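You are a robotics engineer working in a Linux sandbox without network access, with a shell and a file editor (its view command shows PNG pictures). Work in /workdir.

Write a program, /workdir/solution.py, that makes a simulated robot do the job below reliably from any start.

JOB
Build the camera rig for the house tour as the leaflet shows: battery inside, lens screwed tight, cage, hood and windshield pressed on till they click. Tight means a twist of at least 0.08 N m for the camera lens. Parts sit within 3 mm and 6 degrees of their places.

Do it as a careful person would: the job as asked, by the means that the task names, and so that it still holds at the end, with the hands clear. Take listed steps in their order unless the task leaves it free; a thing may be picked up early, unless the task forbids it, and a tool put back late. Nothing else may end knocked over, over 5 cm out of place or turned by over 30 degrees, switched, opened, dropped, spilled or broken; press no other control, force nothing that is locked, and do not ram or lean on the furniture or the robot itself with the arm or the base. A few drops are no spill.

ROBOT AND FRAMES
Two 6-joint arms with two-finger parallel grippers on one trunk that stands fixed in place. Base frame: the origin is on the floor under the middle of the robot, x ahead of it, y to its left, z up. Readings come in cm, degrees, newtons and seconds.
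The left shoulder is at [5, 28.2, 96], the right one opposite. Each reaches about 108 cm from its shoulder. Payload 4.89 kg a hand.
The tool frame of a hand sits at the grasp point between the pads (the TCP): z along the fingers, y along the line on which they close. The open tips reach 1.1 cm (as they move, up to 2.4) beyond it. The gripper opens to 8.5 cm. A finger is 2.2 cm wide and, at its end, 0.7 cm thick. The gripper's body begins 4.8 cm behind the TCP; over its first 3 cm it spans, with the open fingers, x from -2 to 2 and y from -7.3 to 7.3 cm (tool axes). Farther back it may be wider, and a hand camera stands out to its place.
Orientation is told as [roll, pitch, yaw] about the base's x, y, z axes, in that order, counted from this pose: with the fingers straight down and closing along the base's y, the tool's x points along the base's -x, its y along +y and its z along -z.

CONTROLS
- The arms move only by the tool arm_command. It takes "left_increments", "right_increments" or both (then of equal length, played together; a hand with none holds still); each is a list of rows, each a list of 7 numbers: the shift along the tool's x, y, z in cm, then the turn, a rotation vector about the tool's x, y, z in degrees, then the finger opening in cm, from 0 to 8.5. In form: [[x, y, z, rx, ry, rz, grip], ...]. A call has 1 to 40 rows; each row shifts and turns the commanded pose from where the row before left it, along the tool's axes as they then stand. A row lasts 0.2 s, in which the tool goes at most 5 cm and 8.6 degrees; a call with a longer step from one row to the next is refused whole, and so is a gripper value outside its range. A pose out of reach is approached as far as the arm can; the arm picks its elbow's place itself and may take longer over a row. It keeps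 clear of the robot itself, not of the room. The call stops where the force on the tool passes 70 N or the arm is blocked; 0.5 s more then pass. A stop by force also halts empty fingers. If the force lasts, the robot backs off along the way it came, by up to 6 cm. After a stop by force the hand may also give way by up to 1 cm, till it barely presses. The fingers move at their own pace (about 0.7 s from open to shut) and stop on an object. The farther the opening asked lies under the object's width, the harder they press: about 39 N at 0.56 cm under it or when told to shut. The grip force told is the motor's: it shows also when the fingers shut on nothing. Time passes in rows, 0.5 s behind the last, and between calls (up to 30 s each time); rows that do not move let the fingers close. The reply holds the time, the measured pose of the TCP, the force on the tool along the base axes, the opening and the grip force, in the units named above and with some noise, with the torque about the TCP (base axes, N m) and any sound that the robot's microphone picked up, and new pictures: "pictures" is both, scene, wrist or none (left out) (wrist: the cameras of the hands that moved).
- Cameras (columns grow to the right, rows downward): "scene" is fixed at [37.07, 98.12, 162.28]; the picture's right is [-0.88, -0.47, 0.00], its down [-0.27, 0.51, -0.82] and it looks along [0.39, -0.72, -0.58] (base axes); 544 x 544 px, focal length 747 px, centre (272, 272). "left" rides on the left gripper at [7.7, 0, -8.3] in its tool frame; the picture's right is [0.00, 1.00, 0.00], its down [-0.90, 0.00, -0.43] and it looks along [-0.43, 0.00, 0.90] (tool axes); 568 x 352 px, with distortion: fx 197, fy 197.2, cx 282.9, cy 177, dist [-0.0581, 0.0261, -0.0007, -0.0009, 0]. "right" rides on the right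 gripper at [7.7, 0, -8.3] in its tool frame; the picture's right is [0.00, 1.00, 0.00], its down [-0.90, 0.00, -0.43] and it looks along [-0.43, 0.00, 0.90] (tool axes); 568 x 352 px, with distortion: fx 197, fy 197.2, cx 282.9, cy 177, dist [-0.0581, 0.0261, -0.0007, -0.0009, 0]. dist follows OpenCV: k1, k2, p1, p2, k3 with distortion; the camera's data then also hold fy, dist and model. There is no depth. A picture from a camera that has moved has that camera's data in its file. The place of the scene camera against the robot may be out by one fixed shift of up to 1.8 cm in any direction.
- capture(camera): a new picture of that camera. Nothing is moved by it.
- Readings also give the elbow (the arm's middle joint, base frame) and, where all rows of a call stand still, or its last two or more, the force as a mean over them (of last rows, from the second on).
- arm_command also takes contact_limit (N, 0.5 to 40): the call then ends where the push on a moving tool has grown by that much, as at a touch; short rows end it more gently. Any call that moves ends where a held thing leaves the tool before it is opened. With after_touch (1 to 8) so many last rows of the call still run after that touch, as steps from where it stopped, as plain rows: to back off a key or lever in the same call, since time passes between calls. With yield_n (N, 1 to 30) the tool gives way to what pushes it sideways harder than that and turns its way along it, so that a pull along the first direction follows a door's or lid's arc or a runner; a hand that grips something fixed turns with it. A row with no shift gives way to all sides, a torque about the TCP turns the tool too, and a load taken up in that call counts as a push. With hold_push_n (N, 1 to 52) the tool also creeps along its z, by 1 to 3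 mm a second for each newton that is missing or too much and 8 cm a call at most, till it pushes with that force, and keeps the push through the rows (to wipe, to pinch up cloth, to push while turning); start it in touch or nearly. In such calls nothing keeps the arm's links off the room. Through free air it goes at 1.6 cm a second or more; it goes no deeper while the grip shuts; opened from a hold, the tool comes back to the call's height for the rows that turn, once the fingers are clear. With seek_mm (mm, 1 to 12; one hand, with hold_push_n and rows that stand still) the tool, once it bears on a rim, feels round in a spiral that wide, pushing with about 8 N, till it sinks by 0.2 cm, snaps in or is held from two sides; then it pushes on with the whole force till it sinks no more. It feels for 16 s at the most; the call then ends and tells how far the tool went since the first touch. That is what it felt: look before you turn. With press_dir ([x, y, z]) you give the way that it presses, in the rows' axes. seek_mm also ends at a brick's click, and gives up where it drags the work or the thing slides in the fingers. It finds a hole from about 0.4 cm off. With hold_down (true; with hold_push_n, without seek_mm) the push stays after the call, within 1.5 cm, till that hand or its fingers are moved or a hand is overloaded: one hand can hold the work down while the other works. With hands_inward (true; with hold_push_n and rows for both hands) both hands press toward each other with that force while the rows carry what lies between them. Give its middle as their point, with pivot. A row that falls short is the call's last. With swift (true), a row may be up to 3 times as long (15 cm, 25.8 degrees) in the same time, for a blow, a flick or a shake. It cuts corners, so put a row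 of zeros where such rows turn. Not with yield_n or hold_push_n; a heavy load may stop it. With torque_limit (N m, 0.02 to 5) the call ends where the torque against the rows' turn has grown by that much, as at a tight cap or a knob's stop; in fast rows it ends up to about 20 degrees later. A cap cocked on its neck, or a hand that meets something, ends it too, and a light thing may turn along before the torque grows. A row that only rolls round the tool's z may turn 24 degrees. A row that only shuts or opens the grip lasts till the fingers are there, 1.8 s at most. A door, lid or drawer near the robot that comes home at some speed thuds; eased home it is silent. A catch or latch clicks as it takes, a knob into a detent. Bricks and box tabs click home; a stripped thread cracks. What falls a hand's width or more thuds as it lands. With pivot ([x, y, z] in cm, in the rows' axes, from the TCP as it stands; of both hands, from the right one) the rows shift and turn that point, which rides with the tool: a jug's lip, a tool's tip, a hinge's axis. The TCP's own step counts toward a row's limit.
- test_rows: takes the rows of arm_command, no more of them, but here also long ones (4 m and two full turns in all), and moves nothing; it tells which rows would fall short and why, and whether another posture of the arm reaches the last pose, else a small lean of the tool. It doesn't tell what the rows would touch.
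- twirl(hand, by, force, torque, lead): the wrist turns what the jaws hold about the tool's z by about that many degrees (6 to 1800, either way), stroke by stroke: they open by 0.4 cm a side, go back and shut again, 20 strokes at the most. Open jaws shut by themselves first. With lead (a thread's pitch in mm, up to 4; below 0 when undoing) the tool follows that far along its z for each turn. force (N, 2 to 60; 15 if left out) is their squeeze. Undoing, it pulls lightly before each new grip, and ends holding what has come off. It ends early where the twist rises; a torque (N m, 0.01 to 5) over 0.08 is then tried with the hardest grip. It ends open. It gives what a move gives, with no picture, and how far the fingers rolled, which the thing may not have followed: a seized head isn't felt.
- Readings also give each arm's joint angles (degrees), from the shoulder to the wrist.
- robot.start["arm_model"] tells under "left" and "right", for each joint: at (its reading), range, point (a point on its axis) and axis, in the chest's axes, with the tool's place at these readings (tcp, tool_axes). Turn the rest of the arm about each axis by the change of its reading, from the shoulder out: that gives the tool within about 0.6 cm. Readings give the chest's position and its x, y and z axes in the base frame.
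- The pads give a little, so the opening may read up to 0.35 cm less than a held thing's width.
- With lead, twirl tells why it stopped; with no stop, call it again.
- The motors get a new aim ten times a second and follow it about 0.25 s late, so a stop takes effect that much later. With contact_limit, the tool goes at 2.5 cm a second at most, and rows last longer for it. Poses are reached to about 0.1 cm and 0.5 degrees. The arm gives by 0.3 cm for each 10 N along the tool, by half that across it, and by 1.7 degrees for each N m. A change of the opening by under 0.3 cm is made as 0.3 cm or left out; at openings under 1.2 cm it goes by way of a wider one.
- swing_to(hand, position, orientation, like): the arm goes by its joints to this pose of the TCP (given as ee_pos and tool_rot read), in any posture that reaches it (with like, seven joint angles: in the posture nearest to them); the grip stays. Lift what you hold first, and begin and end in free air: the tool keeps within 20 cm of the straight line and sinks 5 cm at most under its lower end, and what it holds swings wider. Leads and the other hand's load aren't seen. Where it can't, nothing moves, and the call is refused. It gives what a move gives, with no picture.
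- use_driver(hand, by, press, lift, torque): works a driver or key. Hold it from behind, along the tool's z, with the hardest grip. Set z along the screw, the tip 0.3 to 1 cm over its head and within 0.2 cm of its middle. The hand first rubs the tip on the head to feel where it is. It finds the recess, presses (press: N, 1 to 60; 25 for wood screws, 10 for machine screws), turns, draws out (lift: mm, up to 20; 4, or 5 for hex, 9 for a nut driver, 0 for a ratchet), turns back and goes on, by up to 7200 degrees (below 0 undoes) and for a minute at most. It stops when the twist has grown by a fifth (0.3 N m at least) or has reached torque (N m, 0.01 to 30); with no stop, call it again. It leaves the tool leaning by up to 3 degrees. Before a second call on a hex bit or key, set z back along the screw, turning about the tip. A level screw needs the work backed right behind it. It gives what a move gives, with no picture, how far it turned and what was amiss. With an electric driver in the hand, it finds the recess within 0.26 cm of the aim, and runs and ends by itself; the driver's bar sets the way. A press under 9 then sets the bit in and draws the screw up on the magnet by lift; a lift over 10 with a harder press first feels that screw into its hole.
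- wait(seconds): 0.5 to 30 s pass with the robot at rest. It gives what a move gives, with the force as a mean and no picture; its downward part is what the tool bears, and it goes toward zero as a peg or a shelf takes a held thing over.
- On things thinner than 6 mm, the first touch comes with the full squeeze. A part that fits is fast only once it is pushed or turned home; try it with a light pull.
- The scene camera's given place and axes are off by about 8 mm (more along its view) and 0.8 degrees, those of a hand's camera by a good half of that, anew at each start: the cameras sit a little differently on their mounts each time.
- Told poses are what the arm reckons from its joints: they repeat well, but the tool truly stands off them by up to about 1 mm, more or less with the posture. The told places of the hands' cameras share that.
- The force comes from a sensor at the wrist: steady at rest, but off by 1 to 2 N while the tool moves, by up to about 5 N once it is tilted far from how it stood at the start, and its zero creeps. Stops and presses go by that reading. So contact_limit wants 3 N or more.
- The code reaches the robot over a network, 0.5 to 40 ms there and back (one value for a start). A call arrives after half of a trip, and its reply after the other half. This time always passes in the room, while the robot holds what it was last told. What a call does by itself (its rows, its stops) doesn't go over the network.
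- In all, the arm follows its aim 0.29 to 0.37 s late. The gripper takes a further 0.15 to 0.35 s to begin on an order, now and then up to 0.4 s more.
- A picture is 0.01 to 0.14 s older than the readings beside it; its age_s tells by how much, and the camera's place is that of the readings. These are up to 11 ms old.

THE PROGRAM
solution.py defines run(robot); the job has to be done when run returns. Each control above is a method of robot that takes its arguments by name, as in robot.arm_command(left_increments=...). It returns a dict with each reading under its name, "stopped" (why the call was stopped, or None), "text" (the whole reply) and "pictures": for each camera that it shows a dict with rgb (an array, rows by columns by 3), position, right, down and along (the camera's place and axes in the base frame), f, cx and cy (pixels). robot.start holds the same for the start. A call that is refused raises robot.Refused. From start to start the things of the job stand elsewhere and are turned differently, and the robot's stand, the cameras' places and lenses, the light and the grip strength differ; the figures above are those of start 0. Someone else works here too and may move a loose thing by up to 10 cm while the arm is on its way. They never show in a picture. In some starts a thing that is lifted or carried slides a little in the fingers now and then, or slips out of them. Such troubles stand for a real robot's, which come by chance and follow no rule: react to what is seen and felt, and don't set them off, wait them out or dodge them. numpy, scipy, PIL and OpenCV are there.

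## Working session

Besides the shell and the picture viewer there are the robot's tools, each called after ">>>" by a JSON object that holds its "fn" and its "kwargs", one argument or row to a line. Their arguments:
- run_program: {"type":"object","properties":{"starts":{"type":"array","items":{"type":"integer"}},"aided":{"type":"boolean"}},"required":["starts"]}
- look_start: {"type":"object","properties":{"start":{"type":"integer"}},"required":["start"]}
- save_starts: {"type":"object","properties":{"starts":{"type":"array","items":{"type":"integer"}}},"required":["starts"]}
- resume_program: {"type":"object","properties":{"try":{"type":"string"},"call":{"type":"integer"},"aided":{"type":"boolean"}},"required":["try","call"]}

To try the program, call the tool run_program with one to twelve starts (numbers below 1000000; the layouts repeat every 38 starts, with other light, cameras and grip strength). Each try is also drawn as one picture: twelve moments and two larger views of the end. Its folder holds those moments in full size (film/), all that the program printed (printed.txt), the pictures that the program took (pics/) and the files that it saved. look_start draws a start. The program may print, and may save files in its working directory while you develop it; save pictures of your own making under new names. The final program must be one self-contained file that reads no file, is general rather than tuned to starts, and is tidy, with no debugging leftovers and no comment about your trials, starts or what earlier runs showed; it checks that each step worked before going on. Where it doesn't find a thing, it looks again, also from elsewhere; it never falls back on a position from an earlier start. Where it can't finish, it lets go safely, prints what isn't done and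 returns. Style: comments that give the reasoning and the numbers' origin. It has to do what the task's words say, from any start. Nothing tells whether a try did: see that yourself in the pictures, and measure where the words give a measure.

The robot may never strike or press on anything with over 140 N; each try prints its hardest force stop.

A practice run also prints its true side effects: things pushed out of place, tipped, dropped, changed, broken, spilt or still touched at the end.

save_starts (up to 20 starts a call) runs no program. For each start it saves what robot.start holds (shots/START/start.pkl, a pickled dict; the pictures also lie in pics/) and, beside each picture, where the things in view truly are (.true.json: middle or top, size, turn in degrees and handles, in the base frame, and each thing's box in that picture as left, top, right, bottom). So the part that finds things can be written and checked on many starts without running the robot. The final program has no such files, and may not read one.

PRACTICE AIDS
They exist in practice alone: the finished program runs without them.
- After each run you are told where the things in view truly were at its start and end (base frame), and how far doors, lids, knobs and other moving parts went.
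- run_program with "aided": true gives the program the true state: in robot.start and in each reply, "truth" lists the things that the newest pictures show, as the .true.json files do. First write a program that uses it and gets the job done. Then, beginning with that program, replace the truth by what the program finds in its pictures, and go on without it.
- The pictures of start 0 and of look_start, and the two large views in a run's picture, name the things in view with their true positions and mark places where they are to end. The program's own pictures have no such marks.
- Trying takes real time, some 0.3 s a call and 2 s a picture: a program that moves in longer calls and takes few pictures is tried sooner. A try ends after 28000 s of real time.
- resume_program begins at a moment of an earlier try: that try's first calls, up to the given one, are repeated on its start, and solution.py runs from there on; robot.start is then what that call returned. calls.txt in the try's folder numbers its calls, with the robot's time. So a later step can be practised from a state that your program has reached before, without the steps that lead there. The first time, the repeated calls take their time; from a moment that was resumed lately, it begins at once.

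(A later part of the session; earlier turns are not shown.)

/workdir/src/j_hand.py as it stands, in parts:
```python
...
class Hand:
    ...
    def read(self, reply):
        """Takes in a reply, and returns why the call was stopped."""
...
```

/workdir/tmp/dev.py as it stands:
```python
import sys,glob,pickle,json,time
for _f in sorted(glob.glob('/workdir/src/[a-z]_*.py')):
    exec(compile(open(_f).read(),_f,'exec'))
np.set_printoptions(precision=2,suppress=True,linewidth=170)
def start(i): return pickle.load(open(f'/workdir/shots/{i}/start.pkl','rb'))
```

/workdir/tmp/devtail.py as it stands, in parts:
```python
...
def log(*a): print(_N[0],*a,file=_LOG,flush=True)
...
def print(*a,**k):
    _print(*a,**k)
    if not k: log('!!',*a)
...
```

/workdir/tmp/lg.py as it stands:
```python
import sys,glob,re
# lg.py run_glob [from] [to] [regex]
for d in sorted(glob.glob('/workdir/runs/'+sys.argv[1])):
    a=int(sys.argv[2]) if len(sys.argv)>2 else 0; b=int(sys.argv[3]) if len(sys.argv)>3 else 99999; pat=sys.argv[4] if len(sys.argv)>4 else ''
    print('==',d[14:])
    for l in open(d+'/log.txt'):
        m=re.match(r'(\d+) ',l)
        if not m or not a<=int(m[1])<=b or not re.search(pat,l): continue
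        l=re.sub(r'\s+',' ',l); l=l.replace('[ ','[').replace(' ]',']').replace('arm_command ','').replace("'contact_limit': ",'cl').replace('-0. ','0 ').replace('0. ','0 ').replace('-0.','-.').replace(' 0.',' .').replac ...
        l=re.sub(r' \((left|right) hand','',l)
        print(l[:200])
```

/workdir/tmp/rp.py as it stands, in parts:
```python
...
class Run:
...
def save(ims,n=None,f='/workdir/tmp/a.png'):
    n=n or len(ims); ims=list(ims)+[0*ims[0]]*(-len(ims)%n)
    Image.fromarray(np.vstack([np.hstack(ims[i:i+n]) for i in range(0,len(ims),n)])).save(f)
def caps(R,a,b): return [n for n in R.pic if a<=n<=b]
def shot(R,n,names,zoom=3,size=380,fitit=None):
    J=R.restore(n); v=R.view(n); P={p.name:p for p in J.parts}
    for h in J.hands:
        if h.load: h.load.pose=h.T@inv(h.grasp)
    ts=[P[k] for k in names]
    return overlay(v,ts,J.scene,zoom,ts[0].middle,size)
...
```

```bash
cd /workdir; cat > tmp/t52.py <<'E'
exec(open('/workdir/tmp/rp.py').read())
ims=[]
for run,a,b,nm in (('041_start26',257,263,'microphone'),('041_start33',73,79,'cage'),('041_start40',161,168,'lens')):
    R=Run(run); print(run)
    for n in range(a,b+1):
        name,k,c=R.rec[n]
        if name=='arm_command':
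            s='left' if 'left_increments' in k else 'right'
            print(n,s,len(k[s+'_increments']),k[s+'_increments'][-1][6],c[s+'_ee_pos'],c[s+'_width'],c[s+'_gripper_force'],c[s+'_contact_force'],c['t'],c['stopped'])
    ims.append(shot(R,caps(R,a-1,a+1)[0],[nm]))
    print([l for l in open(R.dir+'/log.txt') if l.split()[0].isdigit() and b<=int(l.split()[0])<=b+75 and ('find '+nm in l or 'plan' in l or 'confirm' in l or 'closed' in l)])
R=Run('041_start38')
for n in caps(R,58,60): ims.append(shot(R,n,['tripod','battery']))
save(ims,5)
E
python tmp/t52.py
```

```text
041_start26
258 right 1 3.0 [101.63, -18.18, 85.42] 2.99 0.1 [1.0, 0.7, -0.1] 667.1 None
259 right 10 3.0 [103.94, -17.46, 81.11] 2.99 0.1 [0.8, 0.6, 0.3] 670.0 None
260 right 3 3.0 [104.26, -17.43, 80.64] 2.99 0.1 [0.7, 0.8, 0.2] 671.5 None
261 right 1 0.0 [104.26, -17.43, 80.6] 2.16 39.9 [1.1, 1.1, 0.5] 673.2 None
262 right 1 3.0 [104.26, -17.43, 80.61] 2.99 0.1 [1.1, 0.9, 0.2] 674.6 None
263 right 7 3.0 [100.94, -18.39, 86.66] 2.99 0.1 [1.1, 0.4, -0.3] 678.4 None
['308 plan microphone right w1.6 lean 30 final 1129s\n', '311  confirm [ 0.12  0.06  0.04  0.03 -0.02 -4.82] 0.91\n', '315  closed microphone 1.55\n', '316 plan microphone right held final 1152s\n', '330 plan windshield right w3.4 lean 15 final 1604s\n', '336  confirm [ 0.07  0.05  0.14 -0.2  -0.34  3.06] 0.72\n']
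041_start33
74 left 1 5.38 [89.51, 36.03, 83.88] 5.4 0.1 [-1.2, 1.1, 0.3] 179.9 None
75 left 10 5.38 [89.54, 36.04, 79.01] 5.4 0.0 [-0.5, 0.9, 0.8] 182.7 None
76 left 3 5.38 [89.54, 36.05, 78.44] 5.4 0.1 [0.1, 0.9, 0.2] 183.9 None
77 left 1 0.0 [89.53, 36.03, 78.39] 0.0 28.0 [-1.1, -0.3, 0.6] 185.6 None
78 left 1 5.38 [89.53, 36.03, 78.39] 5.4 0.1 [-1.1, -0.5, 0.7] 187.3 None
79 left 7 5.38 [89.51, 35.99, 85.42] 5.4 0.0 [-0.5, 0.7, -0.2] 190.8 None
['125 find cage 0.78 [86.01 30.95 77.33] [-0.  0.  1.]\n', '125 plan cage left w4.0 lean 0 final 453s\n', '131  confirm [-0.16  0.11  0.01 -0.09  0.01  0.03] 0.87\n', '135  closed cage 3.96\n', '136 plan cage left held final 475s\n', '150 plan camera left w5.6 lean 45 final 515s\n']
041_start40
162 left 1 4.72 [71.14, 20.47, 83.38] 4.72 0.0 [0.1, 0.0, 0.6] 373.3 None
163 left 1 4.72 [70.96, 20.37, 83.45] 4.72 0.0 [0.5, 0.2, 0.4] 374.2 None
164 left 10 4.72 [70.94, 20.46, 78.58] 4.72 0.0 [0.3, -0.3, 0.6] 376.9 None
165 left 4 4.72 [70.96, 20.43, 77.93] 4.72 0.0 [0.5, -0.2, 0.6] 378.4 None
166 left 1 0.0 [70.96, 20.42, 77.94] 0.0 33.2 [0.2, 0.0, 0.6] 380.2 None
167 left 1 4.72 [70.96, 20.42, 77.94] 4.72 0.0 [0.6, -0.1, 0.2] 381.9 None
168 left 7 4.72 [71.0, 20.41, 84.99] 4.72 0.1 [0.2, -0.2, -0.2] 385.4 None
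['214 find lens 0.63 [79.25 19.19 76.27] [-0.01  0.01  1.  ]\n', '214 plan lens left w3.3 lean 1 final 796s\n', '219  confirm [ 0.03  0.02 -0.   -0.27  0.24  6.06] 0.73\n', '224  closed lens 3.25\n', '225 plan lens left held final 823s\n', '236  closed camera 5.6\n']
```

View /workdir/tmp/a.png

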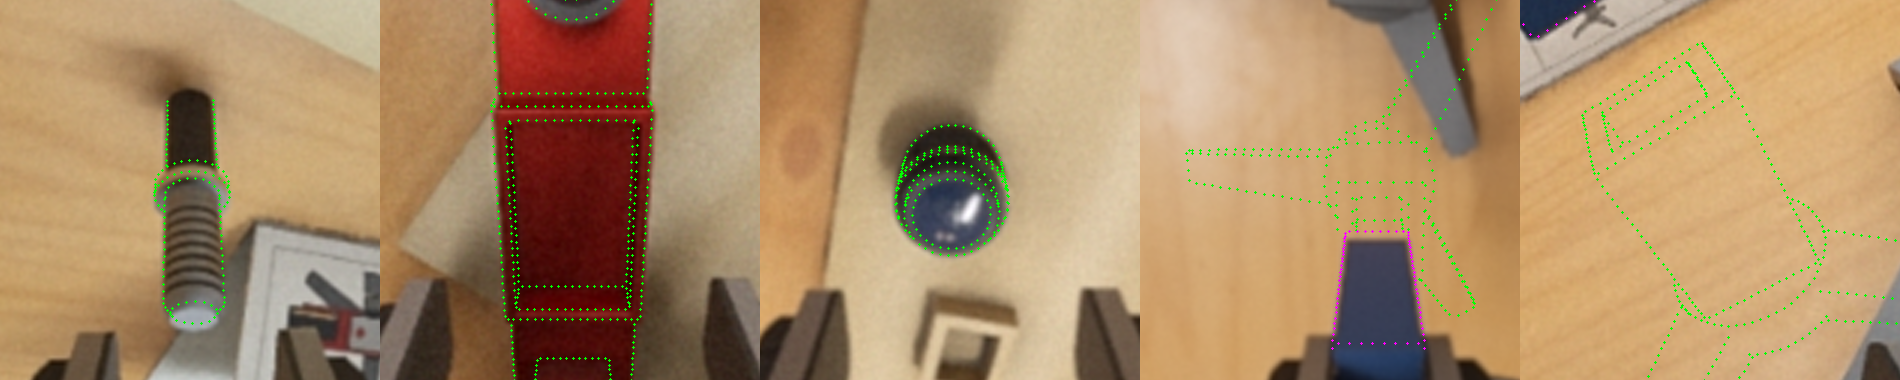

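```bash
cd /workdir; python tmp/lg.py '041_start34' 390 407; cat > tmp/t53.py <<'E'
exec(open('/workdir/tmp/rp.py').read())
R=Run('041_start34')
cs=caps(R,399,420); print(cs)
ims=[shot(R,n,['windshield','microphone'],4,380) for n in cs]
save(ims,5)
for n in range(403,422):
    name,k,c=R.rec[n]
    if name=='arm_command':
        s='left' if 'left_increments' in k else 'right'
        print(n,s,len(k[s+'_increments']),k[s+'_increments'][-1][6],c[s+'_ee_pos'],c[s+'_tool_rot'],c[s+'_width'],c[s+'_gripper_force'],c[s+'_contact_force'],c['t'],(c['stopped'] or '')[:50])
E
python tmp/t53.py
```

```text
== 041_start34
390 > l {} [1.8, 1.2, -1.0] [row 1): the held thing left the tool; the commanded pose is now the measured one] 
394 load [-.04 .08 -.11 -2.34 -.01 .12] .57 host [-.02 -.06 -.06 .01 0 .01] .80 rel [-.11 .09 4.28 -2.32 -.14 -.] 
397 > l {cl4} [2.5, 1.3, -.7] [row 4] 
397 at [-.02 0 4.19 -.05 -.16 -.] 
399 load [.02 -.07 .13 1.49 .85 .05] .58 host [-.02 -.01 -.05 .01 -.03 -.05] .78 rel [.03 -.11 4.31 1.45 .72 .] 
400 > l {} [2.0, 1.0, -1.4] [row 1): the held thing left the tool; the commanded pose is now the measured one] 
404 load [-.04 -.03 -.18 -3.23 .04 -.22] .61 host [-.01 -.03 -.05 .01 0 .03] .80 rel [-.09 .02 4.18 -3.34 -.11 -.] 
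407 > l {cl4} [1.7, 1.3, -.3] [row 4] 
407 at [.11 .03 4.14 -.07 -.08 -.] 
[399, 403, 404, 408, 409, 413, 414, 418, 419]
405 left 1 2.3 [76.06, 7.26, 97.71] [4.3, -65.2, -62.1] 2.48 3.1 [2.0, 1.3, -1.4] 1114.3 
406 left 1 3.15 [76.05, 7.25, 97.72] [4.4, -65.2, -62.0] 3.17 0.4 [1.9, 1.3, -1.3] 1115.6 
407 left 9 3.15 [76.05, 7.27, 97.58] [4.4, -65.2, -62.1] 3.2 0.8 [1.7, 1.3, -0.3] 1117.2 stopped in row 4 (left hand): the force on the too
410 left 1 2.3 [76.05, 7.27, 97.58] [4.4, -65.2, -62.0] 2.36 6.1 [1.3, 1.1, -1.3] 1124.6 
411 left 1 2.3 [76.02, 7.25, 97.7] [4.4, -65.2, -62.0] 2.72 9.2 [1.5, 1.3, -1.3] 1125.9 stopped in row 1 (left hand): the held thing left 
412 left 1 2.3 [75.79, 7.27, 97.73] [5.4, -63.6, -63.0] 2.48 3.6 [1.8, 0.9, 0.4] 1126.9 
415 left 1 2.3 [75.69, 7.33, 97.75] [4.2, -64.0, -62.4] 2.48 3.4 [2.0, 1.3, 0.0] 1130.9 
416 left 1 3.15 [75.58, 7.3, 97.77] [4.2, -64.0, -62.4] 3.17 0.5 [1.4, 0.9, -1.5] 1132.2 
417 left 9 3.15 [75.61, 7.33, 96.73] [4.2, -64.0, -62.4] 3.17 0.5 [1.4, 1.4, 0.4] 1134.8 
420 left 1 2.3 [75.62, 7.32, 96.72] [4.2, -64.0, -62.4] 2.56 0.8 [1.7, 1.3, -0.9] 1138.6 
421 left 6 2.3 [75.68, 7.29, 100.75] [4.1, -64.1, -62.3] 2.52 5.6 [1.1, 0.9, -1.3] 1140.8 stopped in row 5 (left hand): the held thing left 
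```

View /workdir/tmp/a.png

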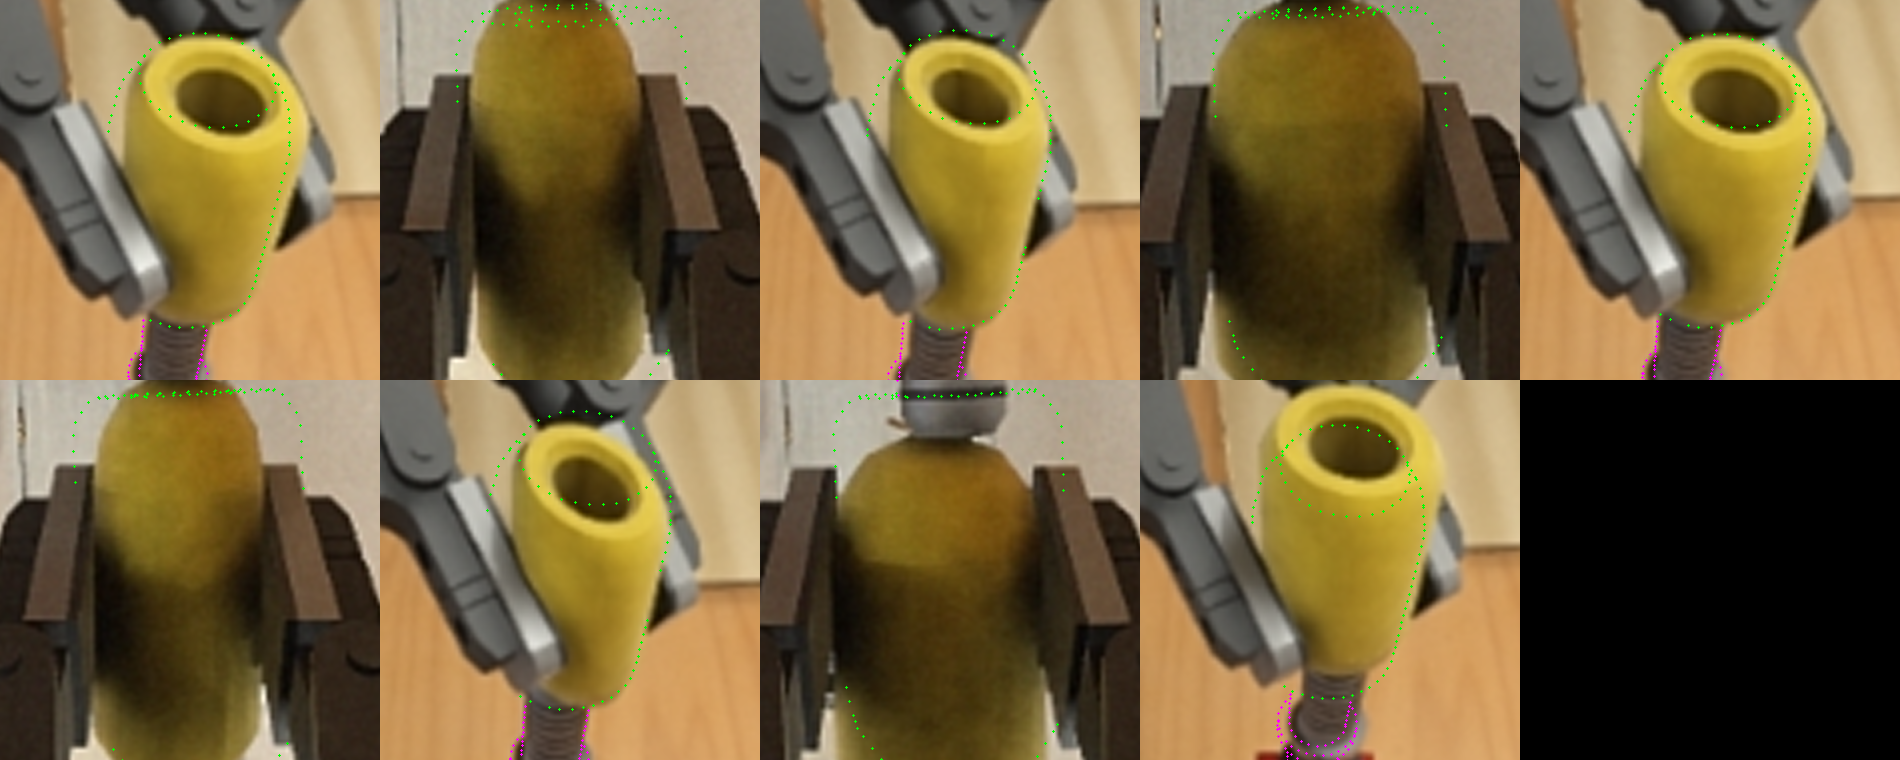

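```bash
cd /workdir; python tmp/lg.py '041_start34' 0 556 'windshield|confirm' | grep -v SEATED | tail -32; cat src/h_search.py
```

```text
== 041_start34
30 find windshield .79 [95.89 -20.53 75.53] [-.06 1. .05] 
36 confirm [-.02 -.08 -.01 .02 0 -.11] .8 
51 confirm [.08 -.05 .02 .05 -.03 .41] .94 
122 confirm [.01 -.17 .02 .12 -.02 .07] .92 
147 confirm [.05 .09 -.02 .02 .03 -.19] .92 
171 confirm [-.09 .01 0 -.21 -.07 .71] .65 
207 confirm [.04 .06 .01 .17 -.65 -4.86] .8 
240 confirm [.03 .13 .01 .07 -.22 .33] .75 
268 confirm [-.03 .06 .01 -.64 -.08 -1.08] .73 
296 confirm [-.02 .05 .01 -.03 -.15 -3.17] .89 
314 plan windshield right w3.4 lean 27 final 1544s 
320 confirm [-.07 -.02 .06 .07 -1.33 -.98] .77 
325 closed windshield 2.48 
326 plan windshield right held final 1564s 
355 plan windshield right held (rest, array([78.9 , 20.09, 75.69]), array([-.26, .97, .])) 2039s 
363 plan windshield left w3.4 lean 30 final 2063s 
369 confirm [1.14 -.01 -.17 -2.58 -1.62 .19] .77 
369 plan windshield left w3.4 lean 27 final 2076s 
371 confirm [.02 -.15 0 -1.65 .53 -.12] .77 
375 closed windshield 2.45 
376 plan windshield left held final 2086s 
421 !! Looking again, since the windshield has slipped out of the left hand. 
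463 find windshield .00 [139.43 -21.14 77.23] [.86 -.39 -.32] 
463 !! Looking again, since the windshield is not found. 
506 find windshield .79 [93.15 8.02 75.62] [-.01 1. .02] 
506 plan windshield left w3.4 lean 29 final 2372s 
510 confirm [.14 .03 .18 .79 .53 1.01] .57 
514 closed windshield 2.48 
515 plan windshield left held final 2394s 


# ----------------------------------------------------------------------------------------------
# Searching: guesses at a thing's pose are weighed by how much better they explain the colours
# ----------------------------------------------------------------------------------------------

# All that the hands' cameras can survey, in cells of 1 cm: their x and y.
FIELD = np.stack(np.meshgrid(np.arange(45, 150.0), np.arange(-85, 86.0), indexing="ij"), -1)


def weigh(shape, guesses, backdrops, count=64):
    """For each guessed pose: the gain in log likelihood times the area that it covers (cm2, as a
    mean over the views), the mean gain of a visible point, and how many views' worth is seen."""
    points, paints, areas = shape.faces
    total, gain, seen = np.zeros((3, len(guesses)))
    for backdrop in backdrops:
        T = (backdrop.back @ guesses).astype(np.float32)
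        middle = apply(T, shape.middle[None])[:, 0]
        some = np.flatnonzero(middle[:, 2] + shape.radius > 0.45 * np.linalg.norm(middle, axis=1))
        axes = T[some, :3, :3]
        side = ((middle[some, None] @ axes)[:, 0] @ -DIRECTIONS.T).argmax(1)
        cell, visible = backdrop.cells(
            points[side, :count] @ np.swapaxes(axes, 1, 2) + T[some, None, :3, 3])
        mean = (backdrop.gains[cell, paints[side, :count]] * visible).mean(1)
        total[some] += mean * areas[side]
        gain[some] += mean
        seen[some] += visible.mean(1)
    return total / (seen + 0.15 * len(backdrops)), gain / (seen + 0.02), seen


def lowest(shape, poses):
    return (poses[..., 2, :3] @ shape.hull.T).min(-1) + poses[..., 2, 3]


def climb(shape, guesses, backdrops, sigma, rounds=10, count=64):
    """Improves each guess by random steps along and about the base's axes: every round moves to
    the mean of its best tenth, and the next one draws its steps 0.78 times as long."""
    random = np.random.default_rng(0)
    each = np.arange(len(guesses))[:, None]
    for shrunk in 0.78 ** np.arange(rounds):
        pivots = pose(apply(guesses, shape.middle[None]))
        steps = random.normal(size=(len(guesses), 120, 6)) * sigma * shrunk
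        tried = pivots @ small_move(steps) @ inv(pivots) @ guesses[:, None]
        scores = weigh(shape, tried.reshape(-1, 4, 4), backdrops, count)[0].reshape(steps.shape[:2])
        if sigma[2]:        # nothing reaches into the table
            scores -= shape.radius ** 2 * np.maximum(TABLE_TOP - 0.1 - lowest(shape, tried), 0)
        step = steps[each, np.argsort(-scores)[:, :12]].mean(1, keepdims=True)
        guesses = (pivots @ small_move(step) @ inv(pivots))[:, 0] @ guesses
    return guesses


def weigh_edges(thing, guesses, views, scene):
    """For guesses near the thing's pose: by how much its edges are clearer than chance."""
    total = np.zeros(len(guesses))
    for view in views:
        backdrop, maps = Backdrop(view, [t for t in scene if t is not thing]), view.edge_maps
        points, across, _, _ = thing.shape.outline(apply(inv(thing.pose), view.pose[:3, 3]), 3)
        before, after = (view.project(apply(thing.pose, points + d * across)) for d in (0, 0.01))
        way = np.round(np.arctan2(*(after - before).T[::-1]) * 8 / np.pi).astype(int) % 8
        for some in np.array_split(np.arange(len(guesses)), len(guesses) // 2000 + 1):
            T = (backdrop.back @ guesses[some]).astype(np.float32)
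            cell, seen = backdrop.cells(points.astype(np.float32) @ np.swapaxes(T[:, :3, :3], 1, 2)
                                        + T[:, None, :3, 3])
            total[some] += ((maps[way, cell] - 0.25) * seen).sum(1)
    return total


def get_used_to(eye, views):
    """First estimates of a camera's colour cast and of its shift on the mount, from pictures
    of the table that were all taken with the jaws equally open."""
    wood = []
    for view in views:
        T = view.pose
        rays = eye.rays @ T[:3, :3].T
        x, y, _ = (T[:3, 3] + rays * (TABLE_TOP - T[2, 3]) / np.minimum(rays[:, 2:], -1e-6)).T
        ahead = (x > 66) & (x < 100) & (np.abs(y) < 55)     # mostly table, wherever it stands
        ahead[view.draw(None)[0]] = False
        wood.append(view.colours[ahead])
    wood = np.vstack(wood)
    warmth = tone(wood)[:, 1]
    eye.gain = (WOOD / np.median(wood[warmth > np.median(warmth) - 1], 0)).astype(np.float32)
    # The fingers are where no picture shows wood. Their outline must have wood on its outside only.
    free = np.any([view.odds[:, [TABLE, BOARD]].max(1) > view.odds[:, [BLACK, GREY]].max(1) + 1
                   for view in views], 0).reshape(eye.grid_shape)
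    points, outward = [], []
    for T in inv(views[0].told) @ views[0].pads:
        on_pad, across, paints, _ = PAD_SHAPE.outline(inv(T)[:3, 3])
        side = (paints[1] < 0) * 1.0 - (paints[0] < 0)
        points.append(apply(T, on_pad[side != 0]))
        outward.append((across * side[:, None])[side != 0] @ T[:3, :3].T)
    points, outward, best = np.vstack(points), np.vstack(outward), np.zeros(3)
    for step in (0.25, 0.1, 0.04):
        shifts = best + step * np.array(list(itertools.product(range(-7, 8), repeat=3))) * [1, 1, 1.7]
        outside, inside = (ndimage.map_coordinates(1.0 * free, np.moveaxis(eye.pixels(
            points + sign * (step + 0.05) * outward - shifts[:, None])[..., ::-1] - 0.5, -1, 0) / 2,
            order=1) for sign in (1, -1))
        best = shifts[(outside - inside).sum(1).argmax()]
    eye.error = pose(best)


def gain_map(backdrops, paints, height):
    """For each cell of the FIELD, this high over the table: how much one of the paints gains."""
    points = np.dstack([FIELD, np.full(FIELD.shape[:2], TABLE_TOP + height)])
    total, seen = np.zeros((2, *FIELD.shape[:2]))
    for backdrop in backdrops:
        cell, visible = backdrop.cells(apply(backdrop.back, points))
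        total[visible] += backdrop.gains[cell[visible]][:, paints].max(-1)
        seen += visible
    return total / (seen + 1)


def find_table(table, views):
    """The table stands square to the robot; it is where a rectangle of its size holds most wood."""
    wood = gain_map([Backdrop(view, []) for view in views], [TABLE, BOARD], 0)
    size = (table.shape.high - table.shape.low)[:2].round().astype(int)
    best = ndimage.uniform_filter(wood, size, mode="constant").argmax()
    table.pose = shift(*FIELD.reshape(-1, 2)[best], TABLE_TOP)
    return fit(views, [standing([table])], [table], (5, 4, 3, 2, 1.5), 0.3)[table]


def likely_places(thing, backdrops, where, count=60):
    """Spots where the views show one of the thing's paints unexplained."""
    radius, paints = thing.shape.radius, np.unique(thing.shape.faces[1])
    best = np.max([ndimage.gaussian_filter(gain_map(backdrops, paints, height), radius / 6)
                   for height in ((0.6, 1.8, 3.1, 4.6) if thing.ups else (0.6,))], 0)
    best[~where] = -np.inf
    places = []
    while len(places) < count and best.max() > -np.inf:
        places.append(FIELD.reshape(-1, 2)[best.argmax()])
        best[np.linalg.norm(FIELD - places[-1], axis=-1) < 1 + radius / 10] = -np.inf
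    return np.array(places)


def distinct(thing, guesses, scores, count):
    """The best guesses that do not stand for the same pose, nor all for the same place.
    Most things are found upright, so every other pick favours that."""
    kept, scores = [], scores.copy()
    middles = apply(guesses, thing.shape.middle[None])[:, 0]
    upright = np.where(guesses[:, 2, 2] > 0.8, 1, 0.4)
    while len(kept) < count and scores.max() > -np.inf:
        kept.append((scores * upright ** (len(kept) % 2)).argmax())
        near = np.flatnonzero(np.linalg.norm(middles - middles[kept[-1]], axis=1)
                              < 1 + thing.shape.radius / 2)
        turned = gap(guesses[kept[-1]] @ thing.symmetries, guesses[near, None])[1].min(1)
        scores[near] *= 0.9
        scores[near[turned < 35]] = -np.inf
    return guesses[kept]


def settle_on(thing, guesses, views, scene, backdrops):
    """Fits the edges from each guess and keeps the pose that colours and edges back best."""
    results = []
    for guess in guesses:
        thing.pose = guess
        freedom = loose(thing) if thing.ups else standing([thing])
        support = fit(views, [freedom], scene, arm_error=0.05 if thing.ups else 0.15)[thing]
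        score, gain, _ = weigh(thing.shape, thing.pose[None], backdrops, 400)
        usual = 1.15 if thing.pose[2, 2] > 0.8 else 1       # most things are found upright
        results.append((score[0] * support * usual, gain[0], support, thing.pose))
    _, gain, support, thing.pose = max(results, key=lambda result: result[0])
    return gain, support


def search(thing, views, scene, where):
    """Looks for the thing all over the table, in every way that it may lie."""
    shape, others = thing.shape, [t for t in scene if t is not thing]
    backdrops = [Backdrop(view, others) for view in views]
    stances = pose(-apply(thing.stances, shape.middle[None])[:, 0] * [1, 1, 0]) @ thing.stances
    stances[:, 2, 3] += TABLE_TOP + (0.4 - lowest(shape, stances) if thing.ups else 0)
    places = likely_places(thing, backdrops, where)
    guesses = (pose(np.c_[places, np.zeros(len(places))])[:, None] @ stances).reshape(-1, 4, 4)
    count = 32 if shape.radius < 12 else 200
    guesses = distinct(thing, guesses, weigh(shape, guesses, backdrops, count)[0], 14)
    reach = 0.5 + shape.radius / 12
    sigma = [reach, reach, 0.5, 12, 12, 12] if thing.ups else [reach, reach, 0, 0, 0, 8]
    guesses = climb(shape, guesses, backdrops, np.array(sigma), 10, 2 * count)
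    scores = weigh(shape, guesses, backdrops, 400)[0]
    cells = (apply(guesses, shape.middle[None])[:, 0, :2] - FIELD[0, 0]).T
    scores *= ndimage.map_coordinates(1.0 * where, cells, order=1) > 0
    best = scores >= scores.max() - 0.35 * abs(scores.max())
    near = [view for view in views if view.eye.inside(view.project(
        apply(guesses[best], shape.middle[None])), -20 * shape.radius).any()]
    return settle_on(thing, distinct(thing, guesses[best], scores[best], 5), near, scene, backdrops)
```

```bash
cd /workdir; cat src/g_fit.py; sed -n '/^class Squashed/,$p' src/b_shape.py
```

```text
# ----------------------------------------------------------------------------------------------
# Fine fitting: things and cameras are moved till the models' edges lie on those in the pictures
# ----------------------------------------------------------------------------------------------

class Freedom:
    """A way in which some things may be off together: sigma holds how far, in cm along and in
    degrees about the axes of the pivot."""

    def __init__(self, things, pivot, sigma):
        self.things, self.pivot, self.sigma = things, pivot.copy(), np.array(sigma, float)
        self.moved = np.zeros(6)

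    def move(self, step):
        self.moved += step
        D = self.pivot @ small_move(step) @ inv(self.pivot)
        self.pivot = squared(D @ self.pivot)
        for thing in self.things:
            thing.pose = squared(D @ thing.pose)


def small_move(step):
    return pose(step[..., :3]) @ turn(step[..., 3:])


def loose(thing, cm=1.0, degrees=10.0):
    return Freedom([thing], thing.pose @ pose(thing.shape.middle), [cm] * 3 + [degrees] * 3)


def standing(things, cm=1.0, degrees=10.0):
    """Flat on the table: free to slide and turn, but hardly to lift or lean."""
    return Freedom(things, things[0].pose, [cm, cm, 0.01, 0.05, 0.05, degrees])


def first_hit(eye, rays, bulk, things):
    """Along each ray: the distance to the robot's bulk or to one of the things, and its paint."""
    depth, paint = bulk.cast(eye, rays), np.full(len(rays), ROOM)
    for thing in things:
        back = inv(thing.pose)
        distance, _, hit = thing.shape.cast(apply(back, eye), rays @ back[:3, :3].T)
        paint, depth = np.where(distance < depth, hit, paint), np.minimum(distance, depth)
    return depth, paint


class Edges:
    """The edge points of one shape that one view should show, and the change of tone at each."""

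    def __init__(self, view, shape, T, bulk, others):
        eye, self.view = view.pose[:3, 3], view
        distance = np.linalg.norm(apply(T, shape.middle) - eye)
        step = 1 + int(distance / 25) + int(shape.radius / 12)      # about 3 pixels apart
        points, across, paints, normals = shape.outline(apply(inv(T), eye), step)
        # An edge needs two free pixels on either side.
        aside = across * 2 * distance / view.eye.focal[0]
        rays = apply(T, np.vstack([points - aside, points + aside])) - eye
        depth, behind = first_hit(eye, unit(rays), bulk, others)
        seen = (depth > np.linalg.norm(rays, axis=1) - 0.1).reshape(2, -1).all(0)
        seen &= view.eye.inside(view.project(apply(T, points)), 5)
        lit = np.where(paints < 0, 0, np.clip(normals @ T[2, :3], 0, 1) - 0.4)
        paints = np.where(paints < 0, behind.reshape(2, -1), paints)
        tones = MEAN_TONES[paints] + lit[..., None] * LIT
        change = (tones[1] - tones[0]) * ~np.isin(paints, (ROOM, PAPER)).any(0)[:, None]
        self.points, self.across, self.change = points[seen], across[seen], change[seen]

    def measure(self, T, sigma):
        """For each point: how many pixels across the edge the picture has it, how clearly, and
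        how the point's pixel would follow a shift in the base frame."""
        points, view = apply(T, self.points), self.view
        pixels = view.project(points)
        slope = np.stack([view.project(points + 1e-3 * e) - pixels for e in (X, Y, Z)], -1) / 1e-3
        across = self.across @ T[:3, :3].T
        along = unit((slope @ np.cross(across, points - view.pose[:3, 3])[..., None])[..., 0])
        normal = along[:, ::-1] * [1, -1]
        normal *= np.sign((normal[:, None] @ slope @ across[..., None])[:, 0])
        offsets = np.arange(-3 * sigma - 1.5, 3 * sigma + 1.51, 0.5)
        line = (pixels[:, None] + offsets[:, None] * normal[:, None]).astype(np.float32)
        profile = np.mean([cv2.remap(view.image, line + np.float32(k * along[:, None]), None,
                                     cv2.INTER_CUBIC, borderMode=cv2.BORDER_REPLICATE)
                           for k in (-1, 0, 1)], 0)
        gradient = 2 * ndimage.gaussian_filter1d(profile, 1.2, 1, order=1)
        level = ndimage.gaussian_filter1d(profile, 3, 1)
        change = np.linalg.norm(gradient, axis=2)
        # An edge hardly counts where its tone goes against a clear expectation, as does that of
        # a thin rim's other side.
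        agrees = (unit(gradient / (level + 0.06) @ TONES) @ unit(self.change)[..., None])[..., 0]
        sure = np.clip(np.linalg.norm(self.change, axis=1, keepdims=True) / 2 - 0.5, 0, 1)
        trust = 1 - sure * np.clip(0.5 - 1.5 * agrees, 0, 0.9)
        contrast = change / (level.mean(2) + 0.1)
        # Of the steepest places take the nearest one that is clear; grain stays under 0.015.
        peak = (change[:, 1:-1] > change[:, :-2]) & (change[:, 1:-1] >= change[:, 2:])
        merit = peak * (trust * np.minimum(contrast, 0.12)
                        * np.exp(-0.5 * (offsets / sigma) ** 2))[:, 1:-1]
        k, each = merit.argmax(1) + 1, np.arange(len(points))
        before, top, after = (change[each, k + i] for i in (-1, 0, 1))
        between = np.clip(0.5 * (before - after) / np.minimum(before - 2 * top + after, -1e-9), -1, 1)
        clear = np.clip((contrast[each, k] - 0.015) / 0.08, 0, 1) * trust[each, k] * (merit.max(1) > 0)
        return points, offsets[k] + 0.5 * between, clear, (normal[..., None] * slope).sum(1)


def lever(pivot, points, slope):
    """How the pixels follow a small move along and about the axes of the pivot."""
    slope = slope @ pivot[:3, :3]
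    return np.c_[slope, np.radians(np.cross(apply(inv(pivot), points), slope))]


def fit(views, freedoms, scene, sigmas=(3, 2.5, 2, 1.7, 1.4, 1.2, 1, 0.8, 0.8), arm_error=0.05, calibrate=False):
    """Gauss-Newton on the edges, which are looked for within ever fewer pixels (sigmas).

    Each picture's own place may be off by arm_error cm. With calibrate, the cameras' seats on
    their mounts are found too, for which the finger pads in each picture serve as marks.
    Returns for each thing the share of its edges that the pictures show where they should be."""
    things = list(dict.fromkeys(thing for f in freedoms for thing in f.things))
    eyes = list(dict.fromkeys(view.eye for view in views)) if calibrate else []
    unknowns = freedoms + views + eyes
    column = {unknown: 6 * i + np.arange(6) for i, unknown in enumerate(unknowns)}
    spread = np.concatenate([f.sigma for f in freedoms]
                            + [[arm_error] * 3 + [2 * arm_error] * 3] * len(views)
                            + [[1.0] * 6] * len(eyes))
    for view in views:
        view.arm_error = np.eye(4)
    for turn_number, sigma in enumerate(sigmas):
        if turn_number % 3 == 0:
            seen = [(thing, None, Edges(view, thing.shape, thing.pose, view.robot_bulk,
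                                        [t for t in scene if t is not thing]))
                    for view in views for thing in things]
            seen += [(None, T, Edges(view, PAD_SHAPE, T, PAD_ROOT.at(T), []))
                     for view in views if calibrate for T in view.pads]
        so_far = np.concatenate([f.moved for f in freedoms] + [
            np.r_[E[:3, 3], turn_vector(E)]
            for E in [view.arm_error for view in views] + [eye.error for eye in eyes]])
        H, b = np.diag(spread ** -2.0), -so_far / spread ** 2
        found = {thing: [] for thing in things}
        for thing, T, edges in seen:
            if len(edges.points) < 4:
                continue
            view = edges.view
            points, off, clear, slope = edges.measure(thing.pose if thing else T, sigma)
            levers = {f: lever(f.pivot, points, slope) for f in freedoms if thing in f.things}
            if thing:
                levers[view] = -lever(view.pose, points, slope)
                found[thing].append(np.minimum(2 * clear, 1) * (np.abs(off) < 1))
            if calibrate:
                levers[view.eye] = -lever(view.pose, points, slope)
            J, at = np.hstack(list(levers.values())), np.concatenate([column[u] for u in levers])
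            weight = clear / (1 + (off / (0.6 * sigma)) ** 2) * (1.0 if thing else 0.15)
            H[np.ix_(at, at)] += J.T @ (J * weight[:, None])
            b[at] += J.T @ (weight * off)
        step = np.linalg.solve(H, b)
        for f in freedoms:
            f.move(step[column[f]])
        for view in views:
            view.arm_error = view.arm_error @ small_move(step[column[view]])
        for eye in eyes:
            eye.error = eye.error @ small_move(step[column[eye]])
    return {thing: np.concatenate(shares + [np.zeros(5)]).mean() for thing, shares in found.items()}
class Squashed:
    """A shape whose outline is pressed to a share of its width along one unit direction."""

    def __init__(self, shape, direction, share):
        self.shape, self.press = shape, np.eye(3) + (share - 1) * np.outer(direction, direction)

    def __getattr__(self, name):
        return getattr(self.shape, name)

    def outline(self, eye, step=1):
        back = np.linalg.inv(self.press)
        points, across, paints, normals = self.shape.outline(eye @ back, step)
        return points @ self.press, unit(across @ back), paints, unit(normals @ back)
```

```bash
cd /workdir; ls runs | tr '\n' ' '; grep -H "find windshield" runs/0[234]*/log.txt | awk '!s[$1]++' | sed 's/runs.//; s/.log.txt//' | grep -v ' 1\. *\]$' | cut -c1-120; cat src/f_view.py | sed -n '/^class View/,/^class Backdrop/p'
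```

```text
003_start0 004_start18 004_start20 005_start18 006_start18 007_start14 007_start20 008_start36 009_start14 010_start0 010_start1 010_start10 010_start11 010_start2 010_start3 010_start4 010_start5 010_start6 010_start7 010_start8 010_start9 011_start20 012_start20 013_start20 014_start20 015_start20 016_start20 017_start20 018_start20 019_start20 020_start20 021_start20 022_start20 023_start20 024_start20 025_start20 026_start20 027_start12 027_start13 027_start14 027_start15 027_start16 027_start17 027_start18 027_start19 027_start20 027_start21 027_start22 027_start23 028_start10 028_start20 029_start10 029_start20 030_start10 030_start20 030_start6 030_start8 031_start10 031_start20 032_start0 032_start1 032_start18 032_start4 032_start5 032_start7 033_start5 034_start5 035_start5 036_start5 037_start24 037_start27 037_start28 037_start30 037_start31 037_start37 038_start37 039_start37 040_start5 041_start25 041_start26 041_start29 041_start32 041_start33 041_start34 041_start35 041_start38 041_start39 041_start40 032_start5:32 find windshield 0.73 [ 88.33 -18.98  75.59] [0.15 0.99 0.03]
032_start7:340 find windshield 0.64 [87.54 12.79 75.49] [0.01 1.   0.01]
035_start5:162 find windshield 0.00 [ 58.96 -54.    76.35] [ 0.13  0.91 -0.4 ]
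035_start5:206 find windshield 0.00 [ 66.29 -70.98  77.7 ] [-0.01  0.93 -0.36]
035_start5:251 find windshield 0.59 [70.64  8.07 76.09] [-0.04  0.96  0.26]
037_start24:30 find windshield 0.76 [ 72.81 -46.56  75.58] [-0.12  0.99  0.07]
037_start28:30 find windshield 0.84 [ 96.11 -26.48  75.64] [-0.01  1.    0.04]
041_start26:396 find windshield 0.00 [142.35  29.95  76.75] [ 0.01  0.94 -0.35]
041_start26:441 find windshield 0.00 [147.88  31.34  77.21] [-0.    0.95  0.31]
041_start26:486 find windshield 0.00 [145.3   31.69  76.58] [0.12 0.97 0.19]
041_start26:537 find windshield 0.00 [145.94  32.75  75.97] [0.11 0.96 0.24]
041_start26:586 find windshield 0.00 [118.34  59.98  76.4 ] [-0.14  0.92 -0.35]
041_start33:368 find windshield 0.72 [ 70.11 -13.64  75.7 ] [0.04 1.   0.02]
041_start34:30 find windshield 0.79 [ 95.89 -20.53  75.53] [-0.06  1.    0.05]
041_start34:463 find windshield 0.00 [139.43 -21.14  77.23] [ 0.86 -0.39 -0.32]
041_start34:506 find windshield 0.79 [93.15  8.02 75.62] [-0.01  1.    0.02]
041_start35:32 find windshield 0.80 [ 98.06 -24.53  75.57] [0.3  0.95 0.05]
class View:
    """One picture, with the robot as it stood in it."""

    def __init__(self, picture, eye, robot_bulk, pads):
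        self.rgb = np.asarray(picture["rgb"], np.uint8)
        self.told = frame(np.array(picture["position"]), picture["along"], picture["right"])
        self.eye, self.robot_bulk, self.pads = eye, robot_bulk, pads
        self.arm_error = np.eye(4)
        self.drawn = {}

    @property
    def pose(self):
        return self.told @ self.arm_error @ self.eye.error

    def project(self, points):
        return self.eye.pixels(apply(inv(self.pose), points))

    def image(self):
        return self.rgb.astype(np.float32) / 255

    def colours(self):
        """The picture at half its size, one row for each of the eye's rays."""
        small = cv2.resize(self.rgb, self.eye.grid_shape[::-1], interpolation=cv2.INTER_AREA)
        return small.reshape(-1, 3).astype(np.float32)

    def odds(self):
        return paint_odds(self.colours * self.eye.gain)

    def edge_maps(self):
        """For eight directions and each of the eye's rays: how clear an edge crosses there."""
        level = cv2.GaussianBlur(self.image.mean(2), (0, 0), 1.5) + 0.1
        down, right = np.gradient(cv2.GaussianBlur(self.image, (0, 0), 0.8), axis=(0, 1))
        change = np.array([np.linalg.norm(right * np.cos(a) + down * np.sin(a), axis=2)
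                           for a in np.arange(8, dtype=np.float32) * np.pi / 8])
        clear = np.clip((change - 1.5 * np.roll(change, 4, 0)) / level / 0.08, 0, 1)
        return ndimage.maximum_filter(clear, (1, 2, 2))[:, 1::2, 1::2].reshape(8, -1)

    def draw(self, thing):
        """Depth and paint along each of the eye's rays, of one thing or (None) of the robot."""
        T = self.pose if thing is None else inv(thing.pose) @ self.pose
        if thing not in self.drawn or not np.allclose(self.drawn[thing][0], T, atol=0.004):
            rays = self.eye.rays @ T[:3, :3].T
            if thing is None:
                depth, paint = self.robot_bulk.grown(0.1).cast(T[:3, 3], rays), ROOM
            else:
                depth, _, paint = thing.shape.cast(T[:3, 3], rays)
            hit = np.flatnonzero(np.isfinite(depth))
            self.drawn[thing] = T, hit, depth[hit], np.broadcast_to(paint, depth.shape)[hit]
        return self.drawn[thing][1:]


class Backdrop:
```

```bash
cd /workdir; cat tmp/dev.py; cat tmp/dry.py | head -40; ls tmp | tr '\n' ' '; cat src/a_base.py | head -60
```

```text
import sys,glob,pickle,json,time
for _f in sorted(glob.glob('/workdir/src/[a-z]_*.py')):
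    exec(compile(open(_f).read(),_f,'exec'))
np.set_printoptions(precision=2,suppress=True,linewidth=170)
def start(i): return pickle.load(open(f'/workdir/shots/{i}/start.pkl','rb'))
from dev import *
import dev, traceback, os
class Fake:
    class Refused(Exception): pass
    def __init__(s,i): s.start=start(i); s.hands={}; s.calls=0; s.rows=0
    def reply(s,h,T,w):
        r={'stopped':None,'text':''}; q=h.kin.inverse(T)[0]; assert not np.isnan(q).any()
        r[h.side+'_ee_pos']=T[:3,3]; r[h.side+'_tool_rot']=Rotation.from_matrix(T[:3,:3]@FINGERS_DOWN).as_euler('xyz',degrees=True)
        r[h.side+'_joint angles']=np.insert(q,2,0); r[h.side+'_width']=w; r[h.side+'_gripper_force']=30; return r
    def arm_command(s,**k):
        side='left' if 'left_increments' in k else 'right'; h=s.hands[side]; T=h.aim; s.calls+=1
        for r in k[side+'_increments']:
            r=np.array(r); assert np.linalg.norm(r[:3])<=5 and (np.linalg.norm(r[3:6])<=8.6 or abs(r[5])<=24),r; T=T@small_move(r[:6]); s.rows+=1
        return s.reply(h,T,max(r[6],getattr(h,'stop',0)))
GR={}
def find_grasps(part,*a,f=dev.find_grasps):
    key=(part.name,a)
    if key not in GR: GR[key]=f(part,*a)
    return GR[key]
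dev.find_grasps=find_grasps
class Dry(Job):
    def __init__(s,i,P=None):
        s.robot=Fake(i); Job.__init__(s,s.robot); s.robot.hands={h.side:h for h in s.hands}; s.log=[]
        P=P or pickle.load(open(f'/workdir/tmp/res/{i}.pkl','rb'))[1]
        for t in [s.table,s.leaflet,*s.boards,*s.parts]: t.pose=P[t.name]
    def look(s,h): return None
    def confirm(s,*a): pass
    def check_for_moves(s,*a): pass
    def measure_load(s,*a): pass
    def measure(s,*a): pass
    def follow_rig(s,*a): pass
    def check_seat(s,p,*a): p.pose=p.home
    def push(s,*a): return True
    def close_on(s,hand,part,T,g): hand.line(T); hand.stop=g.width; hand.jaws(0); hand.stop=g.width
    def withdraw(s,hand,o): hand.stop=0; Job.withdraw(s,hand,o)
    def insert(s,hand,part,over):
        h=[h for h in np.arange(.25,part.rim,.1) if s.has_room(hand,over(h))]
        hand.line(over(h[0] if h[0]>.3 else 0)); part.on=True; part.fast=not part.squeeze
        o=s.other(hand)
        if part is s.lens:
C.pkl C2.pkl __pycache__ a.png all13.sh b.png ba.py build.py cal.pkl cam.py col.pkl cov.py crops.py d0.txt d1.txt dev.py devtail.py dimfit.py dims.json dims.py dry.py e1.py ed.py exp.py explore1.py eyes.pkl hand0.py kin.py lg.py models0.py mot.py o1.txt o13.txt o2.txt old_c_view.py ortho.py res rp.py scenes0.png scenes12.png scenes18.png scenes24.png scenes30.png scenes6.png show2.py show3.py survey_prog.py sv.py sw.txt swfit.py t1.py t10.py t11.py t12.py t13.py t14.py t15.py t16.py t17.py t18.py t19.py t2.py t20.py t21.py t22.py t23.py t24.py t25.py t3.py t30.py t4.py t40.py t41.py t42.py t43.py t44.py t45.py t5.py t50.py t51.py t52.py t53.py t54.py t55.py t6.py t7.py t8.py t9.py truth.py import functools
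import itertools
import re

import cv2
import numpy as np
from scipy import ndimage
from scipy.spatial import ConvexHull
from scipy.spatial.transform import Rotation

# ----------------------------------------------------------------------------------------------
# Poses: 4 x 4 matrices or stacks of them, lengths in cm, angles in degrees
# ----------------------------------------------------------------------------------------------

X, Y, Z = np.eye(3)
FINGERS_DOWN = np.diag([-1.0, 1.0, -1.0])       # the tool's axes at roll = pitch = yaw = 0


def unit(v):
    v = np.asarray(v, float)
    return v / np.maximum(np.linalg.norm(v, axis=-1, keepdims=True), 1e-12)


def pose(place=(0, 0, 0), axes=np.eye(3)):
    """One pose, or a stack of them where places or axes are stacked."""
    T = np.zeros(np.broadcast_shapes(np.shape(place)[:-1], np.shape(axes)[:-2]) + (4, 4))
    T[..., :3, :3], T[..., :3, 3], T[..., 3, 3] = axes, place, 1
    return T


def shift(x=0.0, y=0.0, z=0.0):
    return pose((x, y, z))


def turn(axis, degrees=1.0):
    """A turn about the axis; an axis that is not a unit vector scales the angle."""
    vector = np.asarray(axis, float) * np.asarray(degrees, float)[..., None]
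    axes = Rotation.from_rotvec(vector.reshape(-1, 3), degrees=True).as_matrix()
    return pose(axes=axes.reshape(*vector.shape, 3))


def inv(T):
    axes = np.swapaxes(T[..., :3, :3], -1, -2)
    return pose(-(axes @ T[..., :3, 3:])[..., 0], axes)


def apply(T, points):
    """Points (n, 3) moved by one pose, or by each of a stack of poses."""
    points = np.asarray(points, float)
    if T.ndim == 2:
        return points @ T[:3, :3].T + T[:3, 3]
    return points @ np.swapaxes(T[..., :3, :3], -1, -2) + T[..., None, :3, 3]


def turn_vector(T):
    return Rotation.from_matrix(T[..., :3, :3]).as_rotvec(degrees=True)


def angle_between(a, b):
    return np.degrees(np.arccos(np.clip((unit(a) * unit(b)).sum(-1), -1, 1)))
```

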